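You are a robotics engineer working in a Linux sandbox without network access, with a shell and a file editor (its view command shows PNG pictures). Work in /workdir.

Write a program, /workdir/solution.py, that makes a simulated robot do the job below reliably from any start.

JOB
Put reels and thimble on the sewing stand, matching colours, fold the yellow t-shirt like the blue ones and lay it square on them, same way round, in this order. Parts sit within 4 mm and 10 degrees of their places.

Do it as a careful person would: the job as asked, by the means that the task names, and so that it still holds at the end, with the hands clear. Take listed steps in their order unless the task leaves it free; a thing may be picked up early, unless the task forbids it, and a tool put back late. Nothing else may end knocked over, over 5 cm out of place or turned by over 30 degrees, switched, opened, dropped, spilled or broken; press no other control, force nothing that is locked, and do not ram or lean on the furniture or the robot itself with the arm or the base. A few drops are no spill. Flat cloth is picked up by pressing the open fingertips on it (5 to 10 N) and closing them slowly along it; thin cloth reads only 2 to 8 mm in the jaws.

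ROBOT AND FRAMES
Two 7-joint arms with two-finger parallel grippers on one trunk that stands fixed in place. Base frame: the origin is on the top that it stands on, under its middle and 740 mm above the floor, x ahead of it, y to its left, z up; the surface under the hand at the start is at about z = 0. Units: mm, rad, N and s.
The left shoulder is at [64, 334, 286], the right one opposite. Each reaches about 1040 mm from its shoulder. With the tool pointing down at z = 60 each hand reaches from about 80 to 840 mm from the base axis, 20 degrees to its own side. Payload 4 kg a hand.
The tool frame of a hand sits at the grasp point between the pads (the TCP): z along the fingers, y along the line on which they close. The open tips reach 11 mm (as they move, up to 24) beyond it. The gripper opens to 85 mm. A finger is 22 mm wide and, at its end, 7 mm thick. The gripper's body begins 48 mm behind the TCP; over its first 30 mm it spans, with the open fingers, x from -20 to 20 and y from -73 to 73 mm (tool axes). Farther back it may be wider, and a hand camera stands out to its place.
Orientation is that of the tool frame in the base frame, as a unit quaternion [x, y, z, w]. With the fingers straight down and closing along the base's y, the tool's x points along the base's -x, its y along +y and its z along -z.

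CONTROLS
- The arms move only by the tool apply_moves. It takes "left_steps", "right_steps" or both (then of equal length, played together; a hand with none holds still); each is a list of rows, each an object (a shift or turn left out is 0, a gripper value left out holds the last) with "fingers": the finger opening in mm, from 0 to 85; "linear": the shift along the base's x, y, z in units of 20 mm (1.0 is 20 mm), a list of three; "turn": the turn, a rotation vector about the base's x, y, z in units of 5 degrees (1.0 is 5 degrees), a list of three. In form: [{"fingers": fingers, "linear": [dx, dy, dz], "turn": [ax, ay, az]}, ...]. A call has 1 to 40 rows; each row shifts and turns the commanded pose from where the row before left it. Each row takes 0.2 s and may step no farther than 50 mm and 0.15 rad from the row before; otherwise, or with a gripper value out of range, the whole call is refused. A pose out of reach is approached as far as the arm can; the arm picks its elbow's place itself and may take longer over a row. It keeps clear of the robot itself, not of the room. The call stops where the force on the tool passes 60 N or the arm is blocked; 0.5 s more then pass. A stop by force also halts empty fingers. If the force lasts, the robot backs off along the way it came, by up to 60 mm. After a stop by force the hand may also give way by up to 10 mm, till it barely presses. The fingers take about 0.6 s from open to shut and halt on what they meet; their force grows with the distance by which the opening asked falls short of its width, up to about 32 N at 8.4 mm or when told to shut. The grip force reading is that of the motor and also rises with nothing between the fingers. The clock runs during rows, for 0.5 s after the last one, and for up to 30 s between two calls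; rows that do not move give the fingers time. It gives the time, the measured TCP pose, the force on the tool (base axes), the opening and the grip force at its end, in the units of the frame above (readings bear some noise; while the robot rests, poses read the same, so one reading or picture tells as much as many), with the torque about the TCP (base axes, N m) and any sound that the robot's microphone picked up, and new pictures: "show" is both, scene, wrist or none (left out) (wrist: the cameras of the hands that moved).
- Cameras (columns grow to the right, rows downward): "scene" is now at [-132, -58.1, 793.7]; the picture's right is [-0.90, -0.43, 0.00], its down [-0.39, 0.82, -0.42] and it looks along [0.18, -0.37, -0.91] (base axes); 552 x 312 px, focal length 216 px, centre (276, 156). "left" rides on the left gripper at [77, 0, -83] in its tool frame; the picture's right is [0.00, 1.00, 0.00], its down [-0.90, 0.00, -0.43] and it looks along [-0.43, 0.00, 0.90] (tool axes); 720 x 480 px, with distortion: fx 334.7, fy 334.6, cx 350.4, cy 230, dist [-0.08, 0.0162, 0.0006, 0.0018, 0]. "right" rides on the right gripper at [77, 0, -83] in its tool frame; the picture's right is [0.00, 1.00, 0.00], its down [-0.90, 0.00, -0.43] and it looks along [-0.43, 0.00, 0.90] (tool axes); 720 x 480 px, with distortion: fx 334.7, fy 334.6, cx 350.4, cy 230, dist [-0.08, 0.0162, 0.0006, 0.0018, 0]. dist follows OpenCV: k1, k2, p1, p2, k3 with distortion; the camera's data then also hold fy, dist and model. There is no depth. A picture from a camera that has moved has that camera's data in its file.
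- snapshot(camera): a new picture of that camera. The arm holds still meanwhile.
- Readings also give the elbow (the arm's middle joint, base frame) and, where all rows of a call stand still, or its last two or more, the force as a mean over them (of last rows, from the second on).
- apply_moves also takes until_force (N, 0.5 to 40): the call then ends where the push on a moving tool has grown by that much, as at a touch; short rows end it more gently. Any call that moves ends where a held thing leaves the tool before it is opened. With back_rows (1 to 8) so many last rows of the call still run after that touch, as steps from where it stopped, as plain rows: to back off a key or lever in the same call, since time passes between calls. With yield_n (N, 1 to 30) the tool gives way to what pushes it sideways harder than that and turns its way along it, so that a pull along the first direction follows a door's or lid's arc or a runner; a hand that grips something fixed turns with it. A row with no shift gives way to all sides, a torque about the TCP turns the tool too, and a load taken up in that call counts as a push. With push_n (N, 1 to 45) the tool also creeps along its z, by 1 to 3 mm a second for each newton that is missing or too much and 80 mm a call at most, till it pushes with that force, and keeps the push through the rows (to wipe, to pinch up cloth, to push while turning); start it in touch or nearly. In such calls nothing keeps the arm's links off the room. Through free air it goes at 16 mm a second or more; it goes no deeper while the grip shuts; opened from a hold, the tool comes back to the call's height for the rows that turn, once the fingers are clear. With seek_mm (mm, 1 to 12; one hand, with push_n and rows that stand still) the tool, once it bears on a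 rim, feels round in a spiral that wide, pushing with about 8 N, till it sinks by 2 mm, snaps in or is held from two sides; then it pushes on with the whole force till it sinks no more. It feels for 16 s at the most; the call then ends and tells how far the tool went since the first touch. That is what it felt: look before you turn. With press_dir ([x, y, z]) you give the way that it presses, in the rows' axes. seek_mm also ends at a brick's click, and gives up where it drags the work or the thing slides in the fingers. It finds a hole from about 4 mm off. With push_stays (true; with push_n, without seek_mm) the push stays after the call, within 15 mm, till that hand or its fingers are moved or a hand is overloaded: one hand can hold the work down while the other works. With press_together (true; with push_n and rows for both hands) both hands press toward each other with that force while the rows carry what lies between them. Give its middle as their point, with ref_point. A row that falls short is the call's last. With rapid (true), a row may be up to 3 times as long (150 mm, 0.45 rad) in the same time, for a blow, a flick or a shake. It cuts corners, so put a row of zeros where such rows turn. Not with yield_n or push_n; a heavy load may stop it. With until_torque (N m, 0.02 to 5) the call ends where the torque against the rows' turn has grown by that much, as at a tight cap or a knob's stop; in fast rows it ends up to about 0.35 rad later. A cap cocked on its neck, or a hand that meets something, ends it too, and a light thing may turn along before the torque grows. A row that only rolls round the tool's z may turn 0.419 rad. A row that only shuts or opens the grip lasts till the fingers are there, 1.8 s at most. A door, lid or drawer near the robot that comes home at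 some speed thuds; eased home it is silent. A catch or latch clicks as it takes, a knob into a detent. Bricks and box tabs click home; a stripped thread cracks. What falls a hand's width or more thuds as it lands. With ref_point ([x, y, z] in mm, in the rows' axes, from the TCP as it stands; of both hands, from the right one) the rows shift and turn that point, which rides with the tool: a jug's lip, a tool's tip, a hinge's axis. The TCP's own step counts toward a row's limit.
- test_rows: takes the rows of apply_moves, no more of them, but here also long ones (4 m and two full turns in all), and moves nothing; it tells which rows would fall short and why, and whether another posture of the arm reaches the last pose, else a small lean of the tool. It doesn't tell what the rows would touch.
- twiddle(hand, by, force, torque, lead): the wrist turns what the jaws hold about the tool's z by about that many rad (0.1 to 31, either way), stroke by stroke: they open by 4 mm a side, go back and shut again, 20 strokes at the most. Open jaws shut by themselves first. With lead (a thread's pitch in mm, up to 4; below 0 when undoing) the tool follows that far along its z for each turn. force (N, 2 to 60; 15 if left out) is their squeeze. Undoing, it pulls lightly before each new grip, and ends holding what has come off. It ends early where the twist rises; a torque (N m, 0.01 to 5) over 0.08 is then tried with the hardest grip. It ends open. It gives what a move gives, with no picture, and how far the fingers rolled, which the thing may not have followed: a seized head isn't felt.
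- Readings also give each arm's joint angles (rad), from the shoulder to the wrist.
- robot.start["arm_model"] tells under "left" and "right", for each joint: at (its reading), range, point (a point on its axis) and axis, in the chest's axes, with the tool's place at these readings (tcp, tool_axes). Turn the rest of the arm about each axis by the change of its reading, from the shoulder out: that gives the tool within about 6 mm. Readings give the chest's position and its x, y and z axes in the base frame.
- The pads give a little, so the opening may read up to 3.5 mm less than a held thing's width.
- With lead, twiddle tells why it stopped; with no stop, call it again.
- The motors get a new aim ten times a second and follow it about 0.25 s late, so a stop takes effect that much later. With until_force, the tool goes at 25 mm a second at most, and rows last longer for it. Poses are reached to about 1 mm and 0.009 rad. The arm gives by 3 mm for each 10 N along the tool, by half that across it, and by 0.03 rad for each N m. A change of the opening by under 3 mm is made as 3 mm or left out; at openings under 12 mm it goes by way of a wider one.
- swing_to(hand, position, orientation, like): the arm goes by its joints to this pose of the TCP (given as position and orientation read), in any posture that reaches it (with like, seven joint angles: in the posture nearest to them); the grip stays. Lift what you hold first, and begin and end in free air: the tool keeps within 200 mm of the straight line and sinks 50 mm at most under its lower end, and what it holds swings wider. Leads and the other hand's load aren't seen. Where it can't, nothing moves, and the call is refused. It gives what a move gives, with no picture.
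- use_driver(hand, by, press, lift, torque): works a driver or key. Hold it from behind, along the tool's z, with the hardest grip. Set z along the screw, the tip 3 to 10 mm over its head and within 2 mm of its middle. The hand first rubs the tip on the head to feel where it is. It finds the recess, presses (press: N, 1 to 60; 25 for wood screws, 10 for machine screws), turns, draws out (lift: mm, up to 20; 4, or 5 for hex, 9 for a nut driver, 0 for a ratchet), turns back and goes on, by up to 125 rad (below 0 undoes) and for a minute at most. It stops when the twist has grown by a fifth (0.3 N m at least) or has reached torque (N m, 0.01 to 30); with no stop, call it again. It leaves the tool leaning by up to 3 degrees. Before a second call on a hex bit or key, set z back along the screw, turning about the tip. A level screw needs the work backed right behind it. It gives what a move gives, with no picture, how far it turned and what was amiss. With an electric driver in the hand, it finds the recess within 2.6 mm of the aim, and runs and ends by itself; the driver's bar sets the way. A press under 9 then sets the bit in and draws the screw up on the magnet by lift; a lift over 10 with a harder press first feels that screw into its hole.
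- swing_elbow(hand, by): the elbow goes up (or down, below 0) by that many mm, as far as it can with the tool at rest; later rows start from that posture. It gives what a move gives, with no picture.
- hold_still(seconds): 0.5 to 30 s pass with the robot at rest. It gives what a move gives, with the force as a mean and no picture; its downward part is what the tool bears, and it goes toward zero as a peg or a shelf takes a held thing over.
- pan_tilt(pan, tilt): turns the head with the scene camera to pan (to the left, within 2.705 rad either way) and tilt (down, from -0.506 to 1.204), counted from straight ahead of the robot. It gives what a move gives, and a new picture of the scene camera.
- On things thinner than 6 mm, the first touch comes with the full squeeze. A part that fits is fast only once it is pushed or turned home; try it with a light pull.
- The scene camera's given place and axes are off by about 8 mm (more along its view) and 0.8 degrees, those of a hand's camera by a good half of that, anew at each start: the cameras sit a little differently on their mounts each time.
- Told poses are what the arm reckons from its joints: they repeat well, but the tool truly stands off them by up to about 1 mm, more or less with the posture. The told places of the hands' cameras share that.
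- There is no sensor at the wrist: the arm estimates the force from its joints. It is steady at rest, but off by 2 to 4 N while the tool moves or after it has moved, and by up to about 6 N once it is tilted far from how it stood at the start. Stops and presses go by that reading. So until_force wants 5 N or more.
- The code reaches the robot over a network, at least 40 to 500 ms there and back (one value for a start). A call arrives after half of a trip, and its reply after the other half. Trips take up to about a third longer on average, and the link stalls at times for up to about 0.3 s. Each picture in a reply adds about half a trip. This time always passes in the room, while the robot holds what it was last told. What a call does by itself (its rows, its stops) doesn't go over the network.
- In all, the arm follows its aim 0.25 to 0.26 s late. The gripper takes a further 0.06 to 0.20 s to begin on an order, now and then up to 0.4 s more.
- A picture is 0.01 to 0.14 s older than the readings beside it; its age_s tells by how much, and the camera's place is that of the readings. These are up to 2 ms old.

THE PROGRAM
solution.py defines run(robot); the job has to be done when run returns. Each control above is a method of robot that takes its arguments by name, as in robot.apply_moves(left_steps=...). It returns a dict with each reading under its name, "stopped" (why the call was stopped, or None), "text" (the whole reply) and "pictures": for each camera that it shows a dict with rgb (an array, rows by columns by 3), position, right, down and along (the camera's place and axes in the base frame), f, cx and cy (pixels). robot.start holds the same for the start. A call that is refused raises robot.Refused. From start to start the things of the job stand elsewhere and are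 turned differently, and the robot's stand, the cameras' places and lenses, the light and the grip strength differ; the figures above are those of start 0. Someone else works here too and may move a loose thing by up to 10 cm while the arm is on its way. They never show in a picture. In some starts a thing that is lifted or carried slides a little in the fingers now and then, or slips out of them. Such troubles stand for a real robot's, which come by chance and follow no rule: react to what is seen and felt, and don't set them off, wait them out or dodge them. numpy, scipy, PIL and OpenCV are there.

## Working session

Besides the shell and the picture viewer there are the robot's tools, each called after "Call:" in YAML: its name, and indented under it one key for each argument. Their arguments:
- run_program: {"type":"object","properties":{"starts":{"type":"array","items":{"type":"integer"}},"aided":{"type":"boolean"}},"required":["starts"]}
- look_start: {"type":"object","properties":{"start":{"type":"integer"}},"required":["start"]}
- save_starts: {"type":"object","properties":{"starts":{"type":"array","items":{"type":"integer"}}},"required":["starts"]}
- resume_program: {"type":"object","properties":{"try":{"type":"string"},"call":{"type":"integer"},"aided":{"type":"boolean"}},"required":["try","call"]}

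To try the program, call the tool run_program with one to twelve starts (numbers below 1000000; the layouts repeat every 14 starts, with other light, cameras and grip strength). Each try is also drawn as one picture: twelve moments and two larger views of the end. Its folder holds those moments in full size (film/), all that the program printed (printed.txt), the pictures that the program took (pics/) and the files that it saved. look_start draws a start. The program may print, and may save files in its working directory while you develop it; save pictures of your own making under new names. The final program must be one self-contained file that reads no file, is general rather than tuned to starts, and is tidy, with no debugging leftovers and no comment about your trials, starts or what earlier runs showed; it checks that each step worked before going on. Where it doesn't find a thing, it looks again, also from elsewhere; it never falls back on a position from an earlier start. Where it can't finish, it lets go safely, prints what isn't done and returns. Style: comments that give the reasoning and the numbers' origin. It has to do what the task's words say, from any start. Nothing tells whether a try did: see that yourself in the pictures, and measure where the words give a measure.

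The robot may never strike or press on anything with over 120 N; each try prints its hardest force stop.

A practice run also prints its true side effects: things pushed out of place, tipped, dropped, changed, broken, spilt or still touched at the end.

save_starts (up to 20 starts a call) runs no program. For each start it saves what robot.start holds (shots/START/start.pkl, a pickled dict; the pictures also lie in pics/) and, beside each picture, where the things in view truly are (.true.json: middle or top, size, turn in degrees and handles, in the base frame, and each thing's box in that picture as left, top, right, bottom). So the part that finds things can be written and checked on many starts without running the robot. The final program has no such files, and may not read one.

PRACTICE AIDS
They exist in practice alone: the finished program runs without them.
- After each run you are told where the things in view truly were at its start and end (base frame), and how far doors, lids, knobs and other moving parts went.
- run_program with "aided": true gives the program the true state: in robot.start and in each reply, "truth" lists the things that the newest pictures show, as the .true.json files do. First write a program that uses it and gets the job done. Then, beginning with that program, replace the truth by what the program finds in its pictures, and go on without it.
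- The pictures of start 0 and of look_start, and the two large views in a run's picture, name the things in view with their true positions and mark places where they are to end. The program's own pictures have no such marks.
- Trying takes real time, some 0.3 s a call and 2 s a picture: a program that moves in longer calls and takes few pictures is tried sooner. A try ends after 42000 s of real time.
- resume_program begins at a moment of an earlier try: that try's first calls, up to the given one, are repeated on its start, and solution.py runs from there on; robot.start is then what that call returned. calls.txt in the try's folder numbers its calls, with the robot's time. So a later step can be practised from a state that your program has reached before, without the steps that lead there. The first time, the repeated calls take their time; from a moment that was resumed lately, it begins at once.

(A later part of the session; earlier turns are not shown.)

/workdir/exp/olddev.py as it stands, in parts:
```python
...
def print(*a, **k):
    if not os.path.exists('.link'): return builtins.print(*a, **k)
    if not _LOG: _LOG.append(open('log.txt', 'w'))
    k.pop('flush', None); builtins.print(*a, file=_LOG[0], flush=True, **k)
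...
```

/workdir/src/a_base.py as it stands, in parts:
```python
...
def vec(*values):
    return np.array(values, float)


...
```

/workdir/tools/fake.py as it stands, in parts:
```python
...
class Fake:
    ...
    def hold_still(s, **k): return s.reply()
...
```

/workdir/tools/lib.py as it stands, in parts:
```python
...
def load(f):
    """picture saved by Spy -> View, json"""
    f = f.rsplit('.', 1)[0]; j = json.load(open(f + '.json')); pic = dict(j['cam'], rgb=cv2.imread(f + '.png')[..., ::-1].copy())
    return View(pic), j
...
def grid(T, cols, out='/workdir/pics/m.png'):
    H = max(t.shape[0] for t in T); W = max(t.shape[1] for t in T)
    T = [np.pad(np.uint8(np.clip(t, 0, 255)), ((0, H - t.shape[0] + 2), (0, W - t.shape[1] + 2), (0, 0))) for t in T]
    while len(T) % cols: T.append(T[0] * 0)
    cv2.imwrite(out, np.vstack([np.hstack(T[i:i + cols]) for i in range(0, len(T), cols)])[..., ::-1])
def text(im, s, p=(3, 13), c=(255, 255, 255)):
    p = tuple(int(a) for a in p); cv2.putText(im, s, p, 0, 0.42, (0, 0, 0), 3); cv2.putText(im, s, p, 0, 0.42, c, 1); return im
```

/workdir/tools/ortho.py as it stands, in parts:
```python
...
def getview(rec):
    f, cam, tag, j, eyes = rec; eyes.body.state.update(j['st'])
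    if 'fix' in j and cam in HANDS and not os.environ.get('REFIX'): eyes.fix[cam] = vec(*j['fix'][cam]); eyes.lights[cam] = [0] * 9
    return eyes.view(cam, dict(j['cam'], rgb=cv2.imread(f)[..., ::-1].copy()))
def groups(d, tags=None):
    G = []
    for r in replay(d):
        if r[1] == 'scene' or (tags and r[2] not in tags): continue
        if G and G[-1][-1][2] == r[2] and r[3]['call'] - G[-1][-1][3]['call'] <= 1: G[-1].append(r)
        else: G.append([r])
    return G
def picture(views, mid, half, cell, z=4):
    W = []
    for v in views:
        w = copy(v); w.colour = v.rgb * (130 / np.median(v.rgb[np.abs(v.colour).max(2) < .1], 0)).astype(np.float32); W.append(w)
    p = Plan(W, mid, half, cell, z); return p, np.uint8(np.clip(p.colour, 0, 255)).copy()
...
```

```bash
cd /workdir && cat tools/ortho.py tools/peek.py tools/dryc.py tools/fake.py tools/lib.py tools/mk.sh; ls runs | tail -30; ls runs/015_start41
```

```text
"""ortho.py run tags [starts] : rows = tries, columns = stages, top-down views"""
exec(open('/workdir/tools/lib.py').read())
class Rb:
    def __init__(s, st): s.start = dict(st, arm_model=ARM_MODEL); s.start['chest position'] = [0, 0, 285.7]
def replay(d):
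    """all pictures of a try as corrected views"""
    out = []; eyes = None
    for f in sorted(glob.glob(d + '/v*.png')):
        j = json.load(open(f[:-4] + '.json')); _, cam, tag = os.path.basename(f)[:-4].split('_', 2)
        if eyes is None:
            eyes = Eyes.__new__(Eyes); eyes.body = Body(Rb(j['st'])); eyes.lights = {h: [] for h in HANDS}; eyes.leaflet = np.zeros((0, 3)); eyes.fix = {h: np.zeros(6) for h in HANDS}
        out.append((f, cam, tag, j, eyes))
    return out
def getview(rec):
    f, cam, tag, j, eyes = rec; eyes.body.state.update(j['st'])
    if 'fix' in j and cam in HANDS and not os.environ.get('REFIX'): eyes.fix[cam] = vec(*j['fix'][cam]); eyes.lights[cam] = [0] * 9
    return eyes.view(cam, dict(j['cam'], rgb=cv2.imread(f)[..., ::-1].copy()))
def groups(d, tags=None):
    G = []
    for r in replay(d):
        if r[1] == 'scene' or (tags and r[2] not in tags): continue
        if G and G[-1][-1][2] == r[2] and r[3]['call'] - G[-1][-1][3]['call'] <= 1: G[-1].append(r)
        else: G.append([r])
    return G
def picture(views, mid, half, cell, z=4):
    W = []
    for v in views:
        w = copy(v); w.colour = v.rgb * (130 / np.median(v.rgb[np.abs(v.colour).max(2) < .1], 0)).astype(np.float32); W.append(w)
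    p = Plan(W, mid, half, cell, z); return p, np.uint8(np.clip(p.colour, 0, 255)).copy()
def zoom(v, c, parts=(), half=60, k=2, label=''):
    uv = np.int32(np.clip(v.project(c), half, vec(720, 480) - half)); im = np.uint8(np.clip((v.rgb / np.percentile(v.rgb, 90)) ** .8 * 170, 0, 255))[uv[1] - half:uv[1] + half, uv[0] - half:uv[0] + half]
    im = cv2.resize(im, None, fx=k, fy=k, interpolation=cv2.INTER_CUBIC)
    for p in parts:
        for q in ((v.project(part_edges(v, p.name, p.centre[None], p.axis[None])).reshape(-1, 2) - uv + half + .5) * k).astype(int):
            if (q >= 0).all() and (q < len(im)).all(): im[q[1], q[0]] = (0, 255, 255)
    return text(im, label)
if __name__ == '__main__':
    run, tags = sys.argv[1], sys.argv[2].split(','); cell = float(os.environ.get('CELL', 2.2)); rows = []
    ds = [f'/workdir/runs/{run}_start{s}' for s in sys.argv[3:]] or sorted(glob.glob(f'/workdir/runs/{run}_start*'), key=lambda d: int(d.split('start')[1]))
    for d in ds:
        row = []
        for g in groups(d, tags):
            t = g[-1][3]['truth'].get('yellow t-shirt'); V = [getview(r) for r in g]
            p = Plan(V, np.mean([v.ground(vec(350, 200)) for v in V], 0), 450, 6); m = p.patch(p.kinds == YELLOW); mid = (p.points[m].min(0) + p.points[m].max(0)) / 2 if m.any() else p.points.mean((0, 1))
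            p, im = picture(V, mid, vec(*eval(os.environ.get('HALF', '250,270'))), cell, 50 if g[0][2] == 'end' else 4)
            im = im[::-1].copy()
            if t and not os.environ.get('PLAIN'):
                for k, c in zip('0123N', t['own_corners'] + [t['neck']]):
                    u = p.cells(vec(*c)); text(im, k, (u[0] - 4, len(im) - u[1] + 4), (255, 120, 255))
            row.append(text(im, f"{d.split('start')[1]} {g[0][2]} #{g[0][3]['call']}"))
        rows.append(row)
    if os.environ.get('COLS'): grid(sum(rows, []), int(os.environ['COLS']))
    else:
        n = max(map(len, rows)); grid(sum([r + [r[0] * 0] * (n - len(r)) for r in rows if r], []), n)
"""peek.py run cols starts... : crops of the scene pictures about the hands"""
exec(open('/workdir/tools/lib.py').read())
T = []; cols = int(sys.argv[2]); skip = int(os.environ.get('SKIP', 0))
for s in sys.argv[3:]:
    row = []
    for f in sorted(glob.glob(f'/workdir/runs/{sys.argv[1]}_start{s}/v*_scene_*.png')):
        tag = f[:-4].split('_')[-1]
        if tag not in os.environ.get('TAGS', 'hang,laid').split(','): continue
        v, j = load(f); c = np.mean([j['st'][h + '_position'] for h in HANDS], 0); c[2] *= 0.55
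        uv = np.int32(v.project(c)); r = int(216 * 300 / norm(c - v.eye)); im = np.pad(v.rgb, ((400, 400), (400, 400), (0, 0)))[uv[1] + 400 - r:uv[1] + 400 + r, uv[0] + 400 - r:uv[0] + 400 + r]
        row.append(text(np.uint8(np.clip(cv2.resize(im, (260, 260), interpolation=cv2.INTER_CUBIC) * 1.3, 0, 255)), f'{s} {tag} #{j["call"]}'))
    T += row[skip:] if skip >= 0 else row[skip:]
grid(T, cols)
"""dry run of the cloth moves with a made-up shirt"""
exec(open('/workdir/tools/lib.py').read()); exec(open('/workdir/tools/fake.py').read()); exec(open('/workdir/tools/wdraw.py').read())
W = pickle.load(open('/workdir/tools/worlds.pkl', 'rb')); T = []
if not os.environ.get('LOG'): log = lambda *a: None
PRM.update(eval(os.environ.get('PRM', '{}')))
class P2:
    def __init__(s, views, middle, kind, *a): s.points = END[0] + ring(3)
    def depth(s, p): return p[:, 0] * 0 + 40
Patch = P2; END = [0]
FULL = np.vstack([top_edge(245, 245), [(160, -171, 0), (155, -209, 0), (-155, -209, 0), (-160, -171, 0)]])
for arg in sys.argv[1:]:
    s, v = map(int, arg.split(':')); w = W[s]; f = Fake(s); t0 = time.time()
    rp = f.reply; f.reply = lambda text='': dict(rp(text), pictures={} if os.environ.get('LOG') == '2' else {h: None for h in HANDS})
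    sc = Scene.__new__(Scene); b = sc.body = Body(f); sc.eyes = Eyes.__new__(Eyes); sc.eyes.view = lambda *a: None
    sc.table = tb = Table.__new__(Table); tb.edges, tb.walls, tb.middle = w['edges'], w['walls'], at(w['edges'].mean(0))
    b.room.low, b.room.high = tb.walls; b.room.things = dict(w['things']); f.room = b.room
    b.room.things['stand'] = [(*w['things']['stand'][0][:2], 72, 90)]
    sc.survey(); f.t = 0; f.bad = []
    if os.environ.get('LOG'):
        cl = b.call
        def call(c, **k):
            r = cl(c, **k); who = [x.name for x in traceback.extract_stack() if x.name not in ('call', 'play', 'move', 'shift', 'grip', 'travel', 'raise_elbow')][-1]
            print(c[:5], who, len(k.get('left_steps', k.get('right_steps', []))), round(f.t), *[f'{np.int_(b.position(h)).tolist()} {np.round(b.joints(h), 1).tolist()}'.replace(', ', ',') for h in HANDS], r['text'][6:].replace('\n', ' ')); return r
        b.call = call
    F = Folding(sc); F.pile = w['pile'].copy()
    if s == 13: F.pile = vec(*placed((0, -207, 0), F.pile)[:2], F.pile[2] + np.pi)
    F.note_pile(); heap = F.roughly('shirt'); im, px = draw_world(dict(w, things=b.room.things))
    def poly(P, c): cv2.polylines(im, [np.int32([px(p) for p in P])], True, c)
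    LAY = []; lay = F.pair.lay; F.pair.lay = lambda r, L: (LAY.append(L), lay(r, L))
    tr = F.trail
    def trail(hand, length): END[0] = F.lane - SIDE[hand] * (20 if length < 400 else 220) * Y; return tr(hand, length)
    F.trail = trail
    def stage(n):
        print(' ', n, round(f.t), *f.bad, end=';'); f.bad = []
    print(arg, end='')
    try:
        sc.look_at(at(placed((0, -103, 0), F.pile), 42), 0, 400, aims=(.2, .2)); sc.overlook(heap); F.find_lane(); poly([F.lane + 230 * Y, F.lane - 230 * Y], (0, 0, 0)); END[0] = heap
        h = F.grab(P2(0, 0, 0)); stage('grab'); F.spread(h); stage('spread')
        L = LAY[-1]; u = unit(at(L[-1] - L[0])); sd = (1, -1)[v % 2]; vv = np.cross(UP, u) * sd; m = at(L[-1])
        poly([m + 260 * vv, m - 260 * vv, m - 140 * vv - 305 * u, m + 90 * vv - 265 * u], (255, 255, 0))
        pose = vec(*(m - 205 * u + 130 * vv)[:2], bearing(-0.74 * u + 0.67 * vv) - np.pi / 2)
        sc.overlook(F.spot); F.halve(pose, (1, -1)[v // 2], (-135, 135)); stage('halve')
        L = LAY[-1]; u = unit(at(L[-1] - L[3])); pose = vec(*(at(L[-1]) + 42 * u)[:2], bearing(u) - np.pi / 2); poly(placed(FULL, pose), (255, 0, 255))
        sc.overlook(F.spot); F.finish(pose, 209); stage('finish'); L = LAY[-1]
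        for h, c in zip(HANDS, ((255, 0, 0), (0, 255, 0))): cv2.circle(im, px(ends(L[-1], h)), 4, c, -1)
    except Trouble as e: stage('TROUBLE ' + str(e))
    print(' cpu', round(time.time() - t0)); T.append(text(im[:, 60:], arg))
grid(T, 5 if len(T) != 12 else 4)
"""Offline kinematic stand-in for the robot (min-norm IK with clamping); exec after the src files."""
class Fake:
    class Refused(Exception): pass
    def __init__(s, start, verbose=True):
        s.start = pickle.load(open(f'/workdir/shots/{start}/start.pkl', 'rb')); s.verbose = verbose
        th = {}
        for c in ('scene', 'left', 'right'):
            for t in json.load(open(f'/workdir/shots/{start}/pics/000_{c}.true.json'))['things']: th[(t['name'], t['centre'][2])] = t
        s.start['truth'] = list(th.values())
        s.arm = {h: Arm(h, s.start['arm_model'][h], vec(*s.start['chest position'])) for h in HANDS}
        s.q = {h: vec(*s.start[h + '_joint angles']) for h in HANDS}; s.w = {h: 85. for h in HANDS}; s.t = 0; s.bad = []; s.room = None
    def reply(s, text=''):
        r = dict(stopped=None, text='time_s' + text, time_s=s.t, pictures={})
        for h in HANDS:
            p, R, _ = s.arm[h].pose(s.q[h])
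            r.update({h + '_position': p.tolist(), h + '_orientation': Rot.from_matrix(R).as_quat().tolist(), h + '_joint angles': s.q[h].tolist(),
                      h + '_grip_width': max(s.w[h], 3.), h + '_ft_force': [0, 0, 0]})
        return r
    def track(s, h, p, R):
        a = s.arm[h]; q = s.q[h].copy(); P = np.vstack([np.zeros(7), 1e-5 * np.eye(7)])
        for _ in range(12):
            t, M, _b = a.poses(q + P)
            e = np.hstack([(p - t) / 1000, Rot.from_matrix(R @ M.transpose(0, 2, 1)).as_rotvec() * 0.5])
            if norm(e[0]) < 1e-4: break
            J = -(e[1:] - e[0]).T / 1e-5
            d = J.T @ np.linalg.solve(J @ J.T + 1e-4 * np.eye(6), e[0])
            lock = (q + d > a.limits[:, 1]) & (q >= a.limits[:, 1]) | (q + d < a.limits[:, 0]) & (q <= a.limits[:, 0])
            J[:, lock] = 0; d = J.T @ np.linalg.solve(J @ J.T + 1e-4 * np.eye(6), e[0])
            q = np.clip(q + np.clip(d, -.3, .3), *a.limits.T)
        dq = np.abs(q - s.q[h]).max(); s.q[h] = q
        return norm(e[0, :3]) * 1000, norm(e[0, 3:]) * 2, dq
    def apply_moves(s, left_steps=None, right_steps=None, **kw):
        rows = {h: r for h, r in zip(HANDS, (left_steps, right_steps)) if r}
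        cmd = {h: s.arm[h].pose(s.q[h])[:2] for h in rows}; text = ''; gap = 1e9; wgap = 1e9; jump = 0
        for i in range(len(next(iter(rows.values())))):
            dt = 0.2
            for h, r in rows.items():
                d = vec(*r[i].get('linear', (0, 0, 0))) * 20; w = np.radians(vec(*r[i].get('turn', (0, 0, 0))) * 5); k = 3 if kw.get('rapid') else 1
                assert norm(d) <= 50 * k and norm(w) <= .15 * k and len(r) <= 40
                s.w[h] = r[i].get('fingers', s.w[h])
                cmd[h] = cmd[h][0] + d, Rot.from_rotvec(w).as_matrix() @ cmd[h][1]
                ep, er, dq = s.track(h, *cmd[h]); dt = max(dt, dq / 0.8); jump = max(jump, dq)
                if (ep > 3 or er > .03) and 'SHORT' not in text: text += f'\nSHORT {h} row {i} {ep:.0f}mm {er:.2f}rad q={np.round(s.q[h], 2).tolist()}'
            s.t += dt
            B = [s.arm[h].pose(s.q[h])[2] for h in HANDS]; rad = s.arm['left'].radius
            gap = min(gap, (norm(B[0][:, None] - B[1]) - rad[:, None] - rad).min())
            if s.room: wgap = min(wgap, min((np.minimum(s.room.gap(b), b[:, 2]) - rad)[1:-2].min() for b in B))
        if gap < 5: text += f'\nARMS {gap:.0f}'
        if wgap < 0: text += f'\nROOM {wgap:.0f}'
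        if jump > .6: text += f'\nJUMP {jump:.1f}'
        if text: s.bad.append(text.replace('\n', ' '))
        s.t += .6; r = s.reply(text)
        if 'until_force' in kw: r['stopped'] = 'the force on the tool changed by as much as was asked'
        return r
    def hold_still(s, **k): return s.reply()
    def pan_tilt(s, **k): return s.reply()
    def snapshot(s, **k): return dict(stopped=None, text='taken', pictures={})
    def swing_elbow(s, hand, by):
        p, R, _ = s.arm[hand].pose(s.q[hand]); s.q[hand] = s.arm[hand].elbow_up(p, R); s.track(hand, p, R); s.t += 1.5; return s.reply()
    def swing_to(s, hand, position, orientation, like):
        s.q[hand] = vec(*like); s.track(hand, vec(*position), Rot.from_quat(orientation).as_matrix()); s.t += 5; return s.reply()
import glob, sys
for _f in sorted(glob.glob('/workdir/src/[a-z]_*.py')): exec(compile(open(_f).read(), _f, 'exec'))
def load(f):
    """picture saved by Spy -> View, json"""
    f = f.rsplit('.', 1)[0]; j = json.load(open(f + '.json')); pic = dict(j['cam'], rgb=cv2.imread(f + '.png')[..., ::-1].copy())
    return View(pic), j
def tool(st, h): return vec(*st[h + '_position']), Rot.from_quat(st[h + '_orientation']).as_matrix()
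def grid(T, cols, out='/workdir/pics/m.png'):
    H = max(t.shape[0] for t in T); W = max(t.shape[1] for t in T)
    T = [np.pad(np.uint8(np.clip(t, 0, 255)), ((0, H - t.shape[0] + 2), (0, W - t.shape[1] + 2), (0, 0))) for t in T]
    while len(T) % cols: T.append(T[0] * 0)
    cv2.imwrite(out, np.vstack([np.hstack(T[i:i + cols]) for i in range(0, len(T), cols)])[..., ::-1])
def text(im, s, p=(3, 13), c=(255, 255, 255)):
    p = tuple(int(a) for a in p); cv2.putText(im, s, p, 0, 0.42, (0, 0, 0), 3); cv2.putText(im, s, p, 0, 0.42, c, 1); return im
#!/bin/bash
# mk.sh exp files... : development build
cd /workdir; cat src/[a-y]_*.py src/z_dev.py "$@" > solution.py; python3 -m py_compile solution.py && echo built
013_start16
013_start22
013_start32
013_start38
013_start39
013_start5
013_start54
013_start55
013_start7
013_start9
014_start1
014_start10
014_start13
014_start15
014_start16
014_start39
014_start54
014_start8
015_start0
015_start13
015_start16
015_start2
015_start20
015_start23
015_start27
015_start30
015_start41
015_start6
015_start8
015_start9
calls.txt
film
film.png
log.txt
pics
printed.txt
solution.py
v001_scene_explore.json
v001_scene_explore.png
v002_scene_explore.json
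v002_scene_explore.png
v003_scene_explore.json
v003_scene_explore.png
v004_right_survey.json
v004_right_survey.png
v005_left_survey.json
v005_left_survey.png
v006_right_survey.json
v006_right_survey.png
v007_left_survey.json
v007_left_survey.png
v008_right_look_from.json
v008_right_look_from.png
v009_right_look_from.json
v009_right_look_from.png
v010_right_look_from.json
v010_right_look_from.png
v011_right_look_from.json
v011_right_look_from.png
v012_right_look_from.json
v012_right_look_from.png
v013_right_insert.json
v013_right_insert.png
v014_right_look_from.json
v014_right_look_from.png
v015_right_insert.json
v015_right_insert.png
v016_right_look_from.json
v016_right_look_from.png
v017_right_insert.json
v017_right_insert.png
v018_right_look_from.json
v018_right_look_from.png
v019_right_insert.json
v019_right_insert.png
v020_right_look_from.json
v020_right_look_from.png
v021_right_insert.json
v021_right_insert.png
v022_right_look_from.json
v022_right_look_from.png
v023_right_pile.json
v023_right_pile.png
v024_right_heap.json
v024_right_heap.png
v025_left_heap.json
v025_left_heap.png
v026_right_trail.json
v026_right_trail.png
v027_left_trail.json
v027_left_trail.png
v028_right_trail.json
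v028_right_trail.png
v029_left_trail.json
v029_left_trail.png
v030_scene_hang.json
v030_scene_hang.png
v031_scene_laid.json
v031_scene_laid.png
v032_right_diag.json
v032_right_diag.png
v033_left_diag.json
v033_left_diag.png
v034_scene_hang.json
v034_scene_hang.png
v035_scene_laid.json
v035_scene_laid.png
v036_right_lay1.json
v036_right_lay1.png
v037_left_lay1.json
v037_left_lay1.png
```

```bash
cd /workdir && COLS=6 CELL=2.2 HALF=270,300 python3 tools/ortho.py 015 diag,lay1,lay2
```

```text
(no output)
```

View /workdir/pics/m.png

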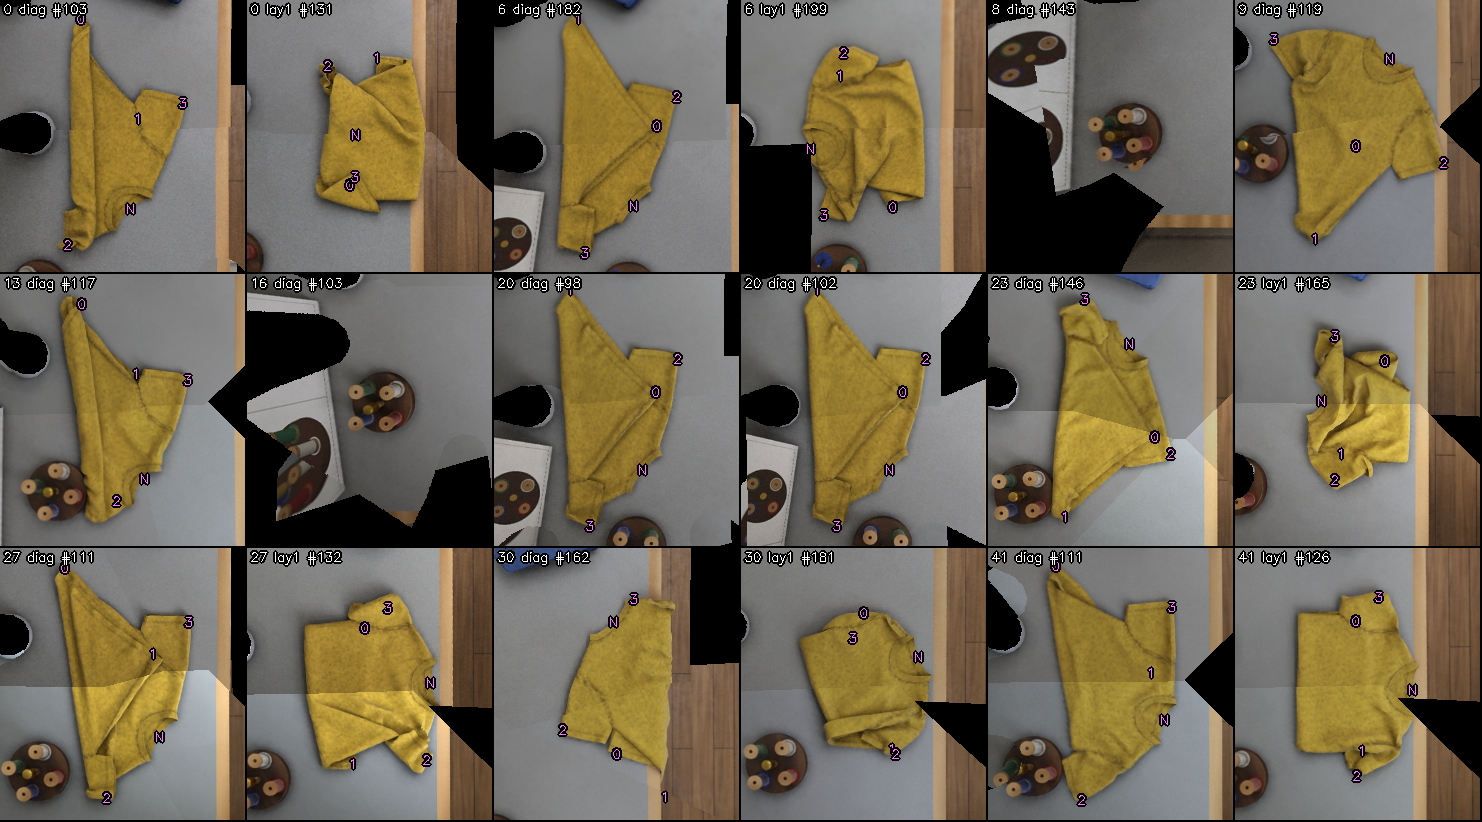

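View /workdir/runs/015_start41/film.png

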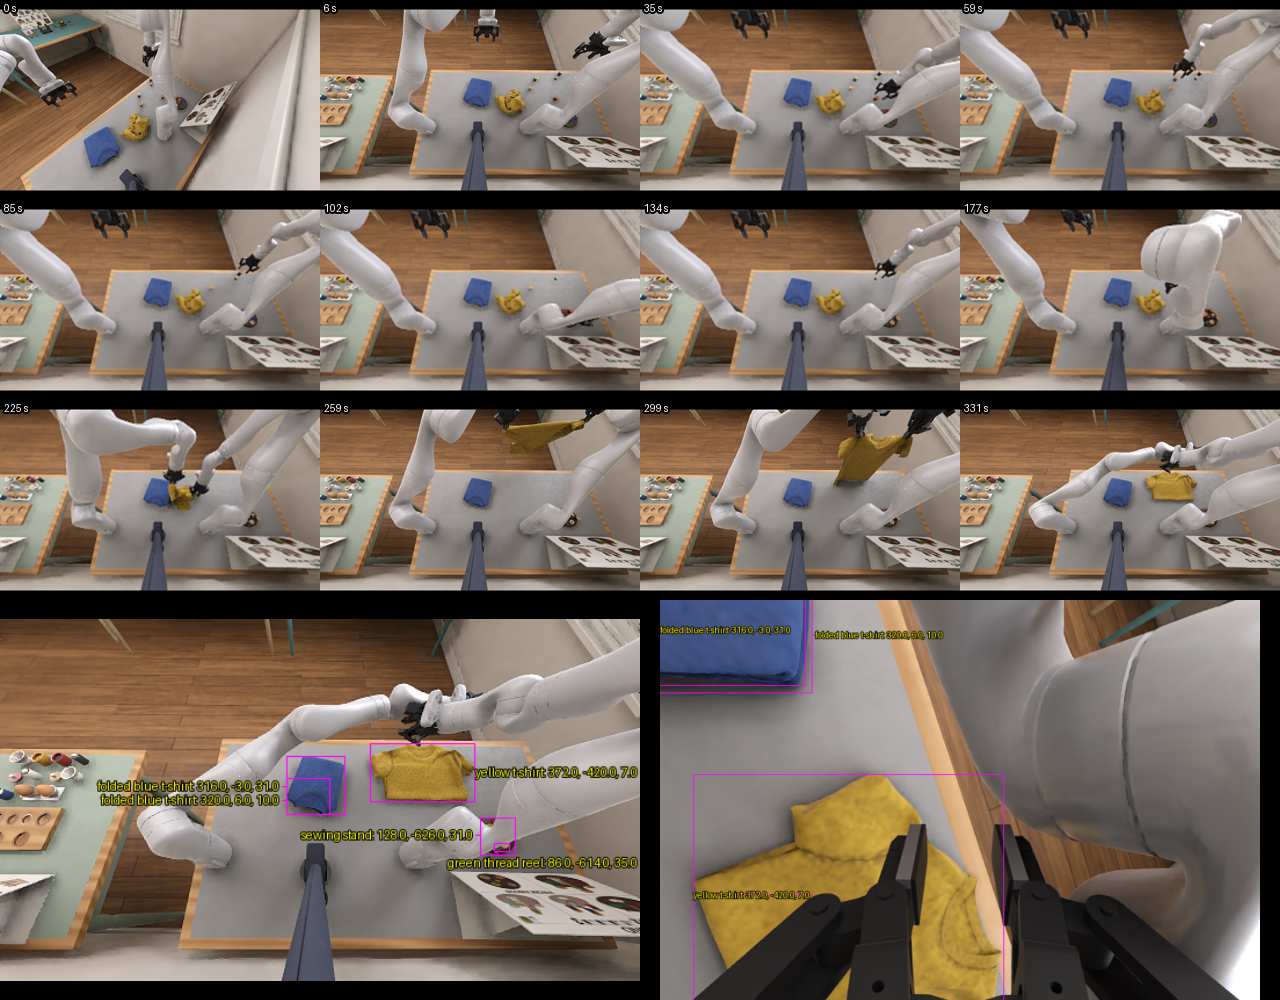

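```bash
cd /workdir && which gcc g++ cc clang tcc rustc; python3 -c "import numba" ; pip list 2>/dev/null | head -40; cat > /tmp/z.py <<'E'
import sys; sys.argv=['x']
src=open('/workdir/tools/ortho.py').read().split("if __name__")[0]; exec(src)
T=[]
for s in (0,6,13,20,23,27,41,9):
    g=groups(f'/workdir/runs/015_start{s}',['diag'])[0]; t=g[-1][3]['truth']['yellow t-shirt']; V=[getview(r) for r in g]
    K=np.array(t['own_corners'],float); N=vec(*t['neck'])
    tip=K[2:][np.argmin(K[2:,0])]
    p,im=picture(V,(tip+N[:len(tip)])/2,vec(130,140),0.7); T.append(text(im[::-1].copy(),str(s)))
grid(T,4)
E
python3 /tmp/z.py; ls -d runs/* | cut -c6-8 | uniq -c; for d in runs/00[3-9]* runs/01[01]*; do echo $d $(stat -c %y $d/printed.txt | cut -c9-19); done | head -60
```

```text
      1 002
      1 003
      1 004
      4 005
      8 006
      4 007
      6 008
     12 009
     12 010
     12 011
      8 012
     12 013
      8 014
     12 015
runs/003_start0 03 08:12:06
runs/004_start9 03 08:18:55
runs/005_start1 03 08:23:22
runs/005_start12 03 08:24:04
runs/005_start6 03 08:23:36
runs/005_start9 03 08:23:42
runs/006_start1 03 08:25:26
runs/006_start12 03 08:25:25
runs/006_start13 03 08:25:35
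runs/006_start2 03 08:25:24
runs/006_start3 03 08:25:25
runs/006_start4 03 08:25:25
runs/006_start6 03 08:25:26
runs/006_start9 03 08:25:36
runs/007_start20 03 08:36:30
runs/007_start6 03 08:36:30
runs/007_start8 03 08:36:26
runs/007_start9 03 08:36:30
runs/008_start12 03 08:43:42
runs/008_start20 03 08:43:43
runs/008_start26 03 08:43:42
runs/008_start34 03 08:43:43
runs/008_start6 03 08:43:43
runs/008_start9 03 08:43:43
runs/009_start104 03 08:59:47
runs/009_start118 03 08:59:47
runs/009_start132 03 08:59:34
runs/009_start146 03 08:59:33
runs/009_start160 03 08:59:46
runs/009_start20 03 08:59:34
runs/009_start34 03 08:59:34
runs/009_start48 03 08:59:34
runs/009_start6 03 08:59:48
runs/009_start62 03 08:59:34
runs/009_start76 03 08:59:46
runs/009_start90 03 08:59:47
runs/010_start104 03 09:23:06
runs/010_start118 03 09:23:06
runs/010_start132 03 09:23:07
runs/010_start146 03 09:22:55
runs/010_start160 03 09:22:55
runs/010_start20 03 09:33:00
runs/010_start34 03 09:22:55
runs/010_start48 03 09:23:07
runs/010_start6 03 09:22:55
runs/010_start62 03 09:22:55
runs/010_start76 03 09:35:27
runs/010_start90 03 09:23:06
runs/011_start0 03 10:05:47
runs/011_start1 03 10:05:47
runs/011_start10 03 10:05:21
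runs/011_start11 03 10:05:21
runs/011_start12 03 10:05:48
runs/011_start13 03 10:05:17
runs/011_start2 03 10:05:46
runs/011_start3 03 10:05:17
runs/011_start4 03 10:05:47
runs/011_start5 03 10:05:17
runs/011_start7 03 10:05:21
runs/011_start8 03 10:05:47which: no gcc in (/usr/local/sbin:/usr/local/bin:/usr/sbin:/usr/bin:/sbin:/bin)
which: no g++ in (/usr/local/sbin:/usr/local/bin:/usr/sbin:/usr/bin:/sbin:/bin)
which: no cc in (/usr/local/sbin:/usr/local/bin:/usr/sbin:/usr/bin:/sbin:/bin)
which: no clang in (/usr/local/sbin:/usr/local/bin:/usr/sbin:/usr/bin:/sbin:/bin)
which: no tcc in (/usr/local/sbin:/usr/local/bin:/usr/sbin:/usr/bin:/sbin:/bin)
which: no rustc in (/usr/local/sbin:/usr/local/bin:/usr/sbin:/usr/bin:/sbin:/bin)
Traceback (most recent call last):
  File "<string>", line 1, in <module>
    import numba
ModuleNotFoundError: No module named 'numba'
```

View /workdir/pics/m.png

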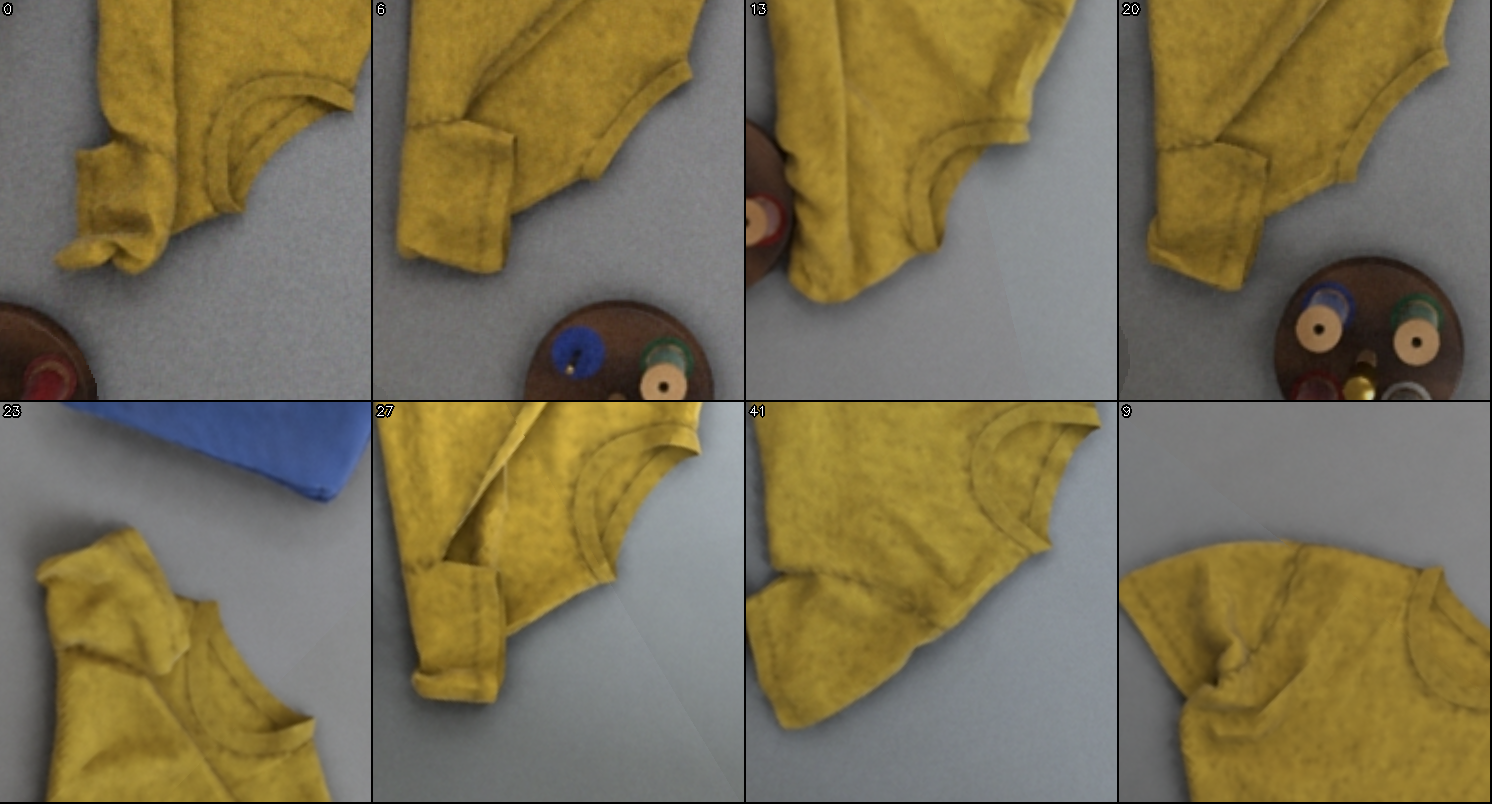

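```bash
cd /workdir && awk '/PILE/{f=1} f' runs/015_start41/log.txt | grep -v ' pic ' | sed -E 's/ F\[[^]]*\]//g; s/ q\[[^]]*\]//g' | cut -c1-170; python3 - <<'E'
import json
j=json.load(open('/workdir/runs/015_start41/v037_left_lay1.json'))
for k in ('folded blue t-shirt','yellow t-shirt'): print(j['truth'][k])
E
```

```text
   PILE [424.  -18.8 259. ] 0.36
#78 raise_elbow:swing_elbow 0 t186 +3.7 r2 r:[266,-2,346] w85.1  ['right hand out of reach, approached as far as the arm can: row 1']
#79 overlook 12 t190 +3.8 r3 l:[358,70,368] w85.1 r:[255,-189,349] w85.1  
#80 raise_elbow:swing_elbow 0 t191 +0.9 r1 r:[255,-189,350] w85.1  ['right hand out of reach, approached as far as the arm can: row 1']
#81 overlook 12 t194 +3.8 r4 l:[181,-102,354] w85.1 r:[240,-442,354] w85.1  
   SHIRT [[204, -304, 2], [231, -284, 1], [237, -169, 1], [228, -326, 1]] [182, -273, 31] 0.21 107.0
#82 raise_elbow:swing_elbow 0 t196 +1.7 r1 r:[240,-441,354] w85.1  ['right hand out of reach, approached as far as the arm can: row 1']
#83 make_way 9 t200 +3.8 r3 r:[255,-477,357] w85.1  
#84 raise_elbow:swing_elbow 0 t202 +1.6 r1 r:[255,-477,358] w85.1  ['right hand out of reach, approached as far as the arm can: row 1']
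#85 make_way 9 t204 +2.5 r2 r:[300,-586,368] w85.1  
#86 make_way 8 t206 +2.2 r2 r:[340,-681,379] w85.1  
#87 grab 10 t209 +2.7 r4 l:[301,-284,67] w45.2  
#88 grab 11 t212 +2.7 r39 l:[300,-284,31] w45.6 stopped in row 10 (left hand): TOUCH 
#89 grab 1 t214 +1.9 r77 l:[301,-284,34] w7.6  
#90 trail 7 t216 +2.3 r87 l:[308,-321,174] w7.2 r:[309,-563,257] w85.1  
#91 trail 21 t222 +6.0 r185 l:[307,-92,187] w6.1 r:[311,-485,237] w85.1  
#92 pinch 8 t225 +2.7 r78 r:[289,-275,46] w30.0  
#93 pinch 3 t226 +1.2 r37 r:[291,-275,29] w30.8  
#94 pinch 1 t232 +5.7 r145 r:[292,-275,30] w6.1  
#95 trail 8 t235 +3.1 r95 l:[307,-161,257] w6.1 r:[313,-404,341] w4.4  
#96 trail 23 t241 +6.3 r130 l:[307,-242,238] w85.1 r:[307,-632,186] w4.0  
#97 pinch 5 t243 +2.1 r43 l:[319,-243,46] w30.0  
#98 pinch 3 t244 +1.3 r29 l:[319,-245,28] w30.4  
#99 pinch 1 t246 +1.2 r34 l:[319,-246,30] w2.5  
#100 stretch 8 t249 +3.1 r46 l:[307,-155,341] w2.5 r:[311,-567,347] w4.0  
#101 stretch 20 t252 +3.8 r86 l:[307,-105,341] w2.5 r:[311,-619,346] w4.8 stopped in row 16 (left hand): TOUCH 
   LENGTH 512
#102 lay 9 t257 +5.0 r61 l:[553,-154,376] w2.5 r:[627,-647,377] w4.0  
#103 lay:hold_still  t258 +1.1 r11  
   SHIRT [[557, -142, 332], [592, -385, 169], [628, -657, 340], [607, -249, 121]] [631, -495, 164] 0.18 366.0
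#105 raise_elbow:swing_elbow 0 t261 +2.2 r18 r:[627,-647,377] w4.0  ['right hand out of reach, approached as far as the arm can: row 1']
#106 lay 20 t265 +4.6 r54 l:[168,-217,42] w2.5 r:[242,-708,41] w4.0  
   SHIRT [[171, -194, 8], [385, -422, 1], [267, -722, 2], [429, -277, 11]] [419, -527, 2] 0.61 30.0
#108 let_go 1 t267 +1.5 r24 l:[168,-217,41] w30.4 r:[243,-709,42] w30.0  
#109 let_go 3 t268 +1.3 r16 l:[163,-220,122] w30.4 r:[235,-712,122] w30.0  
#110 raise_elbow:swing_elbow 0 t269 +1.3 r1 r:[235,-712,122] w30.0  ['right hand out of reach, approached as far as the arm can: row 1']
#111 overlook 8 t272 +3.0 r4 l:[320,-256,353] w85.1 r:[319,-621,353] w85.1  
   SHIRT [[177, -185, 2], [386, -420, 1], [234, -701, 3], [433, -275, 9]] [416, -524, 2] 0.63 29.0
   MATCH [ 412.3 -526.4    4.3] 0.80142033 0.07113349
   OPTION 760.8 769.5 [ 384.9 -500.2    0.     2.7  123.6    0. ] [ 283.2 -416.1   20.     0.2  121.6   -0. ] [-1.6 -1.6]
   OPTION 820.92 829.73 [ 384.9 -500.2    0.     2.7  123.6    0. ] [ 283.2 -436.1   20.     0.2  121.6   -0. ] [-1.6 -1.6]
   OPTION 2.24 3.32 [ 384.9 -500.2    0.    -0.4  123.6    0. ] [ 453.  -432.2   20.     0.3  121.6    0. ] [-1.6 -1.6]
   OPTION 1.81 2.61 [ 384.9 -500.2    0.    -0.4  123.6    0. ] [ 471.3 -421.5   20.     0.   121.6    0. ] [-1.6 -1.6]
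#112 take 11 t280 +7.7 r5 l:[381,-308,286] w29.6 r:[322,-628,284] w30.4  
#113 take 11 t284 +3.6 r3 l:[443,-358,216] w29.6 r:[325,-636,217] w30.4  
#114 pinch 6 t286 +2.1 r7 l:[438,-380,46] w30.0 r:[334,-613,46] w30.4  
#115 pinch 3 t287 +1.3 r14 l:[438,-380,28] w29.6 r:[334,-614,26] w30.4  
#116 pinch 1 t293 +5.6 r142 l:[437,-380,28] w2.5 r:[335,-614,26] w4.4  
#117 lay 14 t297 +4.6 r73 l:[434,-295,412] w2.5 r:[437,-540,413] w4.0  
#118 lay:hold_still  t298 +1.1 r16  
   SHIRT [[390, -283, 6], [447, -559, 15], [397, -609, 314], [484, -249, 318]] [481, -439, 356] 0.16 404.0
#120 lay 24 t304 +6.1 r137 l:[471,-298,37] w2.5 r:[471,-543,37] w4.0  
   SHIRT [[388, -282, 1], [402, -567, 2], [393, -622, 20], [440, -229, 1]] [511, -435, 2] 0.55 31.0
#122 let_go 1 t306 +1.4 r17 l:[471,-298,37] w30.4 r:[472,-543,38] w30.0  
#123 let_go 3 t307 +1.3 r4 l:[468,-294,116] w30.4 r:[472,-543,118] w30.0  
#124 overlook 10 t310 +2.9 r2 l:[402,-256,242] w85.1 r:[381,-575,242] w85.1  
#125 raise_elbow:swing_elbow 0 t311 +1.3 r1 r:[382,-575,242] w85.1  ['right hand out of reach, approached as far as the arm can: row 1']
#126 overlook 9 t314 +2.5 r3 l:[343,-222,355] w85.1 r:[300,-604,353] w85.1  
   SHIRT [[388, -282, 1], [402, -567, 2], [391, -622, 18], [440, -229, 1]] [512, -434, 2] 0.56 30.0
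   SHIRT [[388, -282, 1], [402, -567, 2], [391, -622, 18], [440, -229, 1]] [512, -434, 2] 0.56 30.0
   OPTION 559.45 559.85 [ 463.  -430.5    0.     0.   155.     0. ] [ 439.7 -416.3   20.     0.3  153.     0.4] [-1.6 -1.6]
   OPTION 615.9 616.27 [ 463.  -430.5    0.     0.   155.     0. ] [ 419.7 -396.3   20.     0.3  153.     0.4] [-1.6 -1.6]
   OPTION 220.46 333.35 [ 463.  -430.5    0.    -3.1  155.     0. ] [ 312.5 -439.8   20.     0.5  153.    -0.4] [ 1.6 -1.6]
   OPTION 157.64 219.3 [ 463.  -430.5    0.    -3.1  155.     0. ] [ 336.9 -454.    20.     0.2  153.    -0.4] [ 1.6 -1.6]
#127 raise_elbow:swing_elbow 0 t320 +5.9 r4 r:[301,-604,353] w85.1  ['right hand out of reach, approached as far as the arm can: row 1']
#128 take 10 t323 +2.9 r2 l:[556,-472,264] w30.0 r:[262,-364,268] w30.0  
#129 raise_elbow:swing_elbow 0 t324 +1.4 r1 r:[262,-365,268] w30.0  ['right hand out of reach, approached as far as the arm can: row 1']
#130 take 9 t327 +2.6 r2 l:[514,-551,227] w30.0 r:[366,-293,238] w30.0  
#131 raise_elbow:swing_elbow 0 t329 +2.1 r1 l:[513,-551,227] w30.0  ['left hand out of reach, approached as far as the arm can: row 1']
#132 take 9 t331 +2.3 r2 l:[483,-563,210] w30.0 r:[421,-285,220] w30.0  ['left hand out of reach, approached as far as the arm can: row 8 (row 8: the arm would meet the o
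{'name': 'folded blue t-shirt', 'centre': [316.0, -3.0, 31.0], 'size': [189.0, 229.0, 21.0], 'yaw': 76.0, 'tilt': 0, 'foot_top_z': [21.0, 42.0]}
{'name': 'yellow t-shirt', 'centre': [372.0, -420.0, 7.0], 'corners': [[263.0, -262.0, 14.0], [262.0, -568.0, 6.0], [475.0, -581.0, 9.0], [447.0, -221.0, 14.0]], 'top_z': 30.0, 'own_corners': [[388.0, -282.0, 1.0], [402.0, -567.0, 2.0], [391.0, -622.0, 18.0], [440.0, -229.0, 1.0]], 'lies_open': 0.56, 'neck': [512.0, -434.0, 2.0]}
```

```bash
cd /workdir && for s in 20 27 2; do echo == $s; grep -v ' pic ' runs/015_start$s/log.txt | tail -9 | sed -E 's/ F\[[^]]*\]//g' | cut -c1-330; done; echo == 6; awk '/PILE/{exit} 1' runs/015_start6/log.txt | grep -v '^#' | cut -c1-200 | tail -30
```

```text
== 20
   OPTION 61.76 65.09 [ 281.7 -435.3    0.     2.5  123.6    0. ] [ 431.7 -201.9   20.     0.6  121.6    0.4] [ 1.6 -1.6]
   OPTION 592.8 595.52 [ 281.7 -435.3    0.    -0.6  123.6    0. ] [ 277.2 -336.1   20.     0.2  121.6   -0.4] [-1.6 -1.6]
   OPTION 593.32 596.01 [ 281.7 -435.3    0.    -0.6  123.6    0. ] [ 297.7 -321.5   20.     0.   121.6   -0.4] [-1.6 -1.6]
#103 take 12 t224 +7.8 r5 l:[206,-242,332] w30.4 q[1.2,0.5,-0.2,1.1,0.1,1.3,-0.5] r:[389,-455,331] w29.7 q[-0.4,0.3,-0.1,1.5,0.1,1.6,-1.2]  
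#104 take 12 t227 +3.0 r2 l:[225,-294,309] w30.4 q[1.0,0.8,-0.5,0.8,0.1,1.4,0.4] r:[471,-436,310] w29.7 q[-0.6,0.4,-0.5,1.4,0.2,1.5,0.2]  
#105 raise_elbow:swing_elbow 0 t228 +1.3 r1 l:[225,-294,309] w30.4 q[1.1,0.8,-0.3,0.8,-0.0,1.4,0.5]  ['left hand out of reach, approached as far as the arm can: row 1']
#106 take 11 t231 +2.9 r2 l:[194,-423,262] w30.4 q[1.2,1.1,-0.3,0.4,-0.0,1.4,0.7] r:[479,-370,264] w29.7 q[-0.5,0.4,-0.7,1.6,0.3,1.3,0.7]  
#107 raise_elbow:swing_elbow 0 t232 +1.3 r1 r:[479,-371,264] w29.7 q[-0.4,0.4,-0.5,1.6,0.2,1.3,0.8]  ['right hand out of reach, approached as far as the arm can: row 1']
#108 take 11 t236 +3.1 r2 l:[190,-427,262] w30.4 q[1.2,1.1,-0.4,0.4,-0.0,1.4,0.8] r:[469,-366,261] w29.7 q[0.3,0.3,0.5,1.6,-0.0,1.2,1.1]  ['left hand out of reach, approached as far as the arm can: row 2 (row 2: the arm would meet the other arm; short by 4.0 mm and 0.087 rad)']
== 27
   SHIRT [[353, -292, 2], [327, -592, 5], [491, -584, 1], [404, -249, 1]] [496, -414, 2] 0.59 27.0
   OPTION 1616.04 1616.49 [ 460.9 -417.4    0.     0.1  135.     0. ] [ 435.5 -393.6   20.     0.3  133.     0.4] [-1.6 -1.6]
   OPTION 1269.41 1269.88 [ 460.9 -417.4    0.     0.1  135.     0. ] [ 435.5 -413.6   20.     0.3  133.     0.4] [-1.6 -1.6]
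   OPTION 548.21 604.74 [ 460.9 -417.4    0.    -3.1  135.     0. ] [ 313.5 -449.4   20.     0.3  133.    -0.4] [ 1.6 -1.6]
   OPTION 119.85 176.4 [ 460.9 -417.4    0.    -3.1  135.     0. ] [ 313.5 -469.4   20.     0.3  133.    -0.4] [ 1.6 -1.6]
#133 raise_elbow:swing_elbow 0 t306 +6.0 r4 r:[290,-608,354] w85.2 q[-1.5,0.3,-0.7,1.5,-0.0,1.6,1.7]  ['right hand out of reach, approached as far as the arm can: row 1']
#134 take 12 t310 +3.8 r3 l:[543,-492,254] w29.6 q[1.0,1.2,0.1,0.4,-0.3,0.7,0.7] r:[286,-333,259] w30.0 q[-0.8,0.3,-1.0,1.9,0.2,1.5,1.5]  
#135 raise_elbow:swing_elbow 0 t311 +1.3 r1 r:[286,-333,258] w30.0 q[-0.7,0.3,-0.8,1.9,0.1,1.5,1.5]  ['right hand out of reach, approached as far as the arm can: row 1']
#136 take 12 t313 +2.5 r2 l:[500,-542,229] w29.6 q[0.9,1.4,-0.5,0.4,-0.5,0.5,1.5] r:[391,-284,230] w30.0 q[-0.9,0.2,-0.9,2.0,-0.2,0.9,2.0] stopped in row 9 (left hand): the arm was blocked (arm near the other arm) ['stops so far: 1']
== 2
#75 raise_elbow:swing_elbow 0 t154 +2.6 r2 r:[317,-405,354] w85.2 q[-0.7,0.2,-0.4,1.5,-0.0,1.8,2.6]  ['right hand out of reach, approached as far as the arm can: row 1']
#76 make_way 13 t157 +3.2 r2 r:[325,-500,363] w85.2 q[-0.7,0.3,-0.1,1.4,-0.0,1.8,1.8]  
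#77 make_way 13 t160 +3.3 r2 r:[333,-594,372] w85.2 q[-0.7,0.3,0.1,1.3,-0.1,1.7,0.9]  
#78 make_way 12 t163 +3.0 r2 r:[341,-682,380] w85.2 q[-0.7,0.3,0.3,1.2,-0.1,1.6,0.1]  
#79 grab 10 t166 +2.8 r32 l:[302,-284,67] w45.2 q[1.3,1.1,0.4,0.9,-0.4,1.2,-1.0]  
#80 grab 11 t168 +2.4 r65 l:[303,-284,41] w45.6 q[1.3,1.1,0.4,0.9,-0.4,1.2,-1.0] stopped in row 9 (left hand): TOUCH 
#81 grab 1 t170 +1.4 r25 l:[302,-282,39] w0.0 q[1.3,1.1,0.4,0.9,-0.4,1.2,-1.0]  
#82 let_go 1 t171 +1.0 r33 l:[302,-283,39] w30.0 q[1.3,1.1,0.4,0.9,-0.4,1.2,-1.0]  
#83 let_go 3 t172 +1.4 r35 l:[302,-282,119] w30.0 q[1.3,1.0,0.4,0.8,-0.3,1.3,-1.0]  
== 6
   DOWN [-0.8  0.1  0. ]
   DOWN [ 0.6  0.6 -0.2]
   TROUBLE stopped in row 3 (right hand): the held thing left the tool; the commanded pose is now the measured one
   TROUBLE stopped in row 7 (right hand): the held thing left the tool; the commanded pose is now the measured one
   DOWN [0.2 0.1 0.1]
   DOWN [ 0.3 -0.2  0.7]
```

```bash
cd /workdir && cp solution.py /tmp/sol_c1.py && cat > solution.py <<'E'
import time, os
def run(robot):
    t = time.time()
    for _ in range(8): robot.hold_still(seconds=2)
    print(round(t % 10000), round(time.time() % 10000))
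E
```

```text
(no output)
```

Call:
run_program:
  starts: [6]
  aided: true

```text
start 6: the program ran to its end; ended at 22 s after 8 calls; force stops 0; side effects: none; picture: runs/016_start6/film.png
truly, at the start (base frame, mm): sewing stand middle [286.0, -639.0, 31.0], turned -7.0 degrees; green thread reel middle [304.0, -800.0, 19.0], turned 168.0 degrees; blue thread reel middle [405.0, -803.0, 19.0], turned 98.0 degrees; red thread reel middle [409.0, -597.0, 19.0], turned 83.0 degrees; white thread reel middle [456.0, -529.0, 19.0], turned -166.0 degrees; brass thimble middle [423.0, -656.0, 12.0], turned 15.0 degrees; yellow t-shirt middle [310.0, -330.0, 33.0], its own corners (two of the hem, then the upper outer ends) [[323.0, -395.0, 2.0], [333.0, -363.0, 1.0], [273.0, -265.0, 1.0], [356.0, -399.0, 1.0]], the middle of its top edge [287.0, -381.0, 30.0], 21% lying open; leaflet middle [-24.0, -612.0, 133.0], turned 81.0 degrees; folded blue t-shirt middle [247.0, 104.0, 31.0], turned 57.0 degrees; folded blue t-shirt middle [255.0, 106.0, 10.0], turned 55.0 degrees
truly, at the end (base frame, mm): sewing stand middle [286.0, -639.0, 31.0], turned -7.0 degrees; green thread reel middle [304.0, -800.0, 19.0], turned 168.0 degrees; blue thread reel middle [405.0, -803.0, 19.0], turned 98.0 degrees; red thread reel middle [409.0, -597.0, 19.0], turned 83.0 degrees; white thread reel middle [456.0, -529.0, 19.0], turned -166.0 degrees; brass thimble middle [423.0, -656.0, 12.0], turned 15.0 degrees; yellow t-shirt middle [310.0, -330.0, 33.0], its own corners (two of the hem, then the upper outer ends) [[323.0, -395.0, 2.0], [333.0, -363.0, 1.0], [273.0, -265.0, 1.0], [356.0, -399.0, 1.0]], the middle of its top edge [287.0, -381.0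, 30.0], 21% lying open; leaflet middle [-24.0, -612.0, 133.0], turned 81.0 degrees; folded blue t-shirt middle [247.0, 104.0, 31.0], turned 57.0 degrees; folded blue t-shirt middle [255.0, 106.0, 10.0], turned 55.0 degrees
397 411
```

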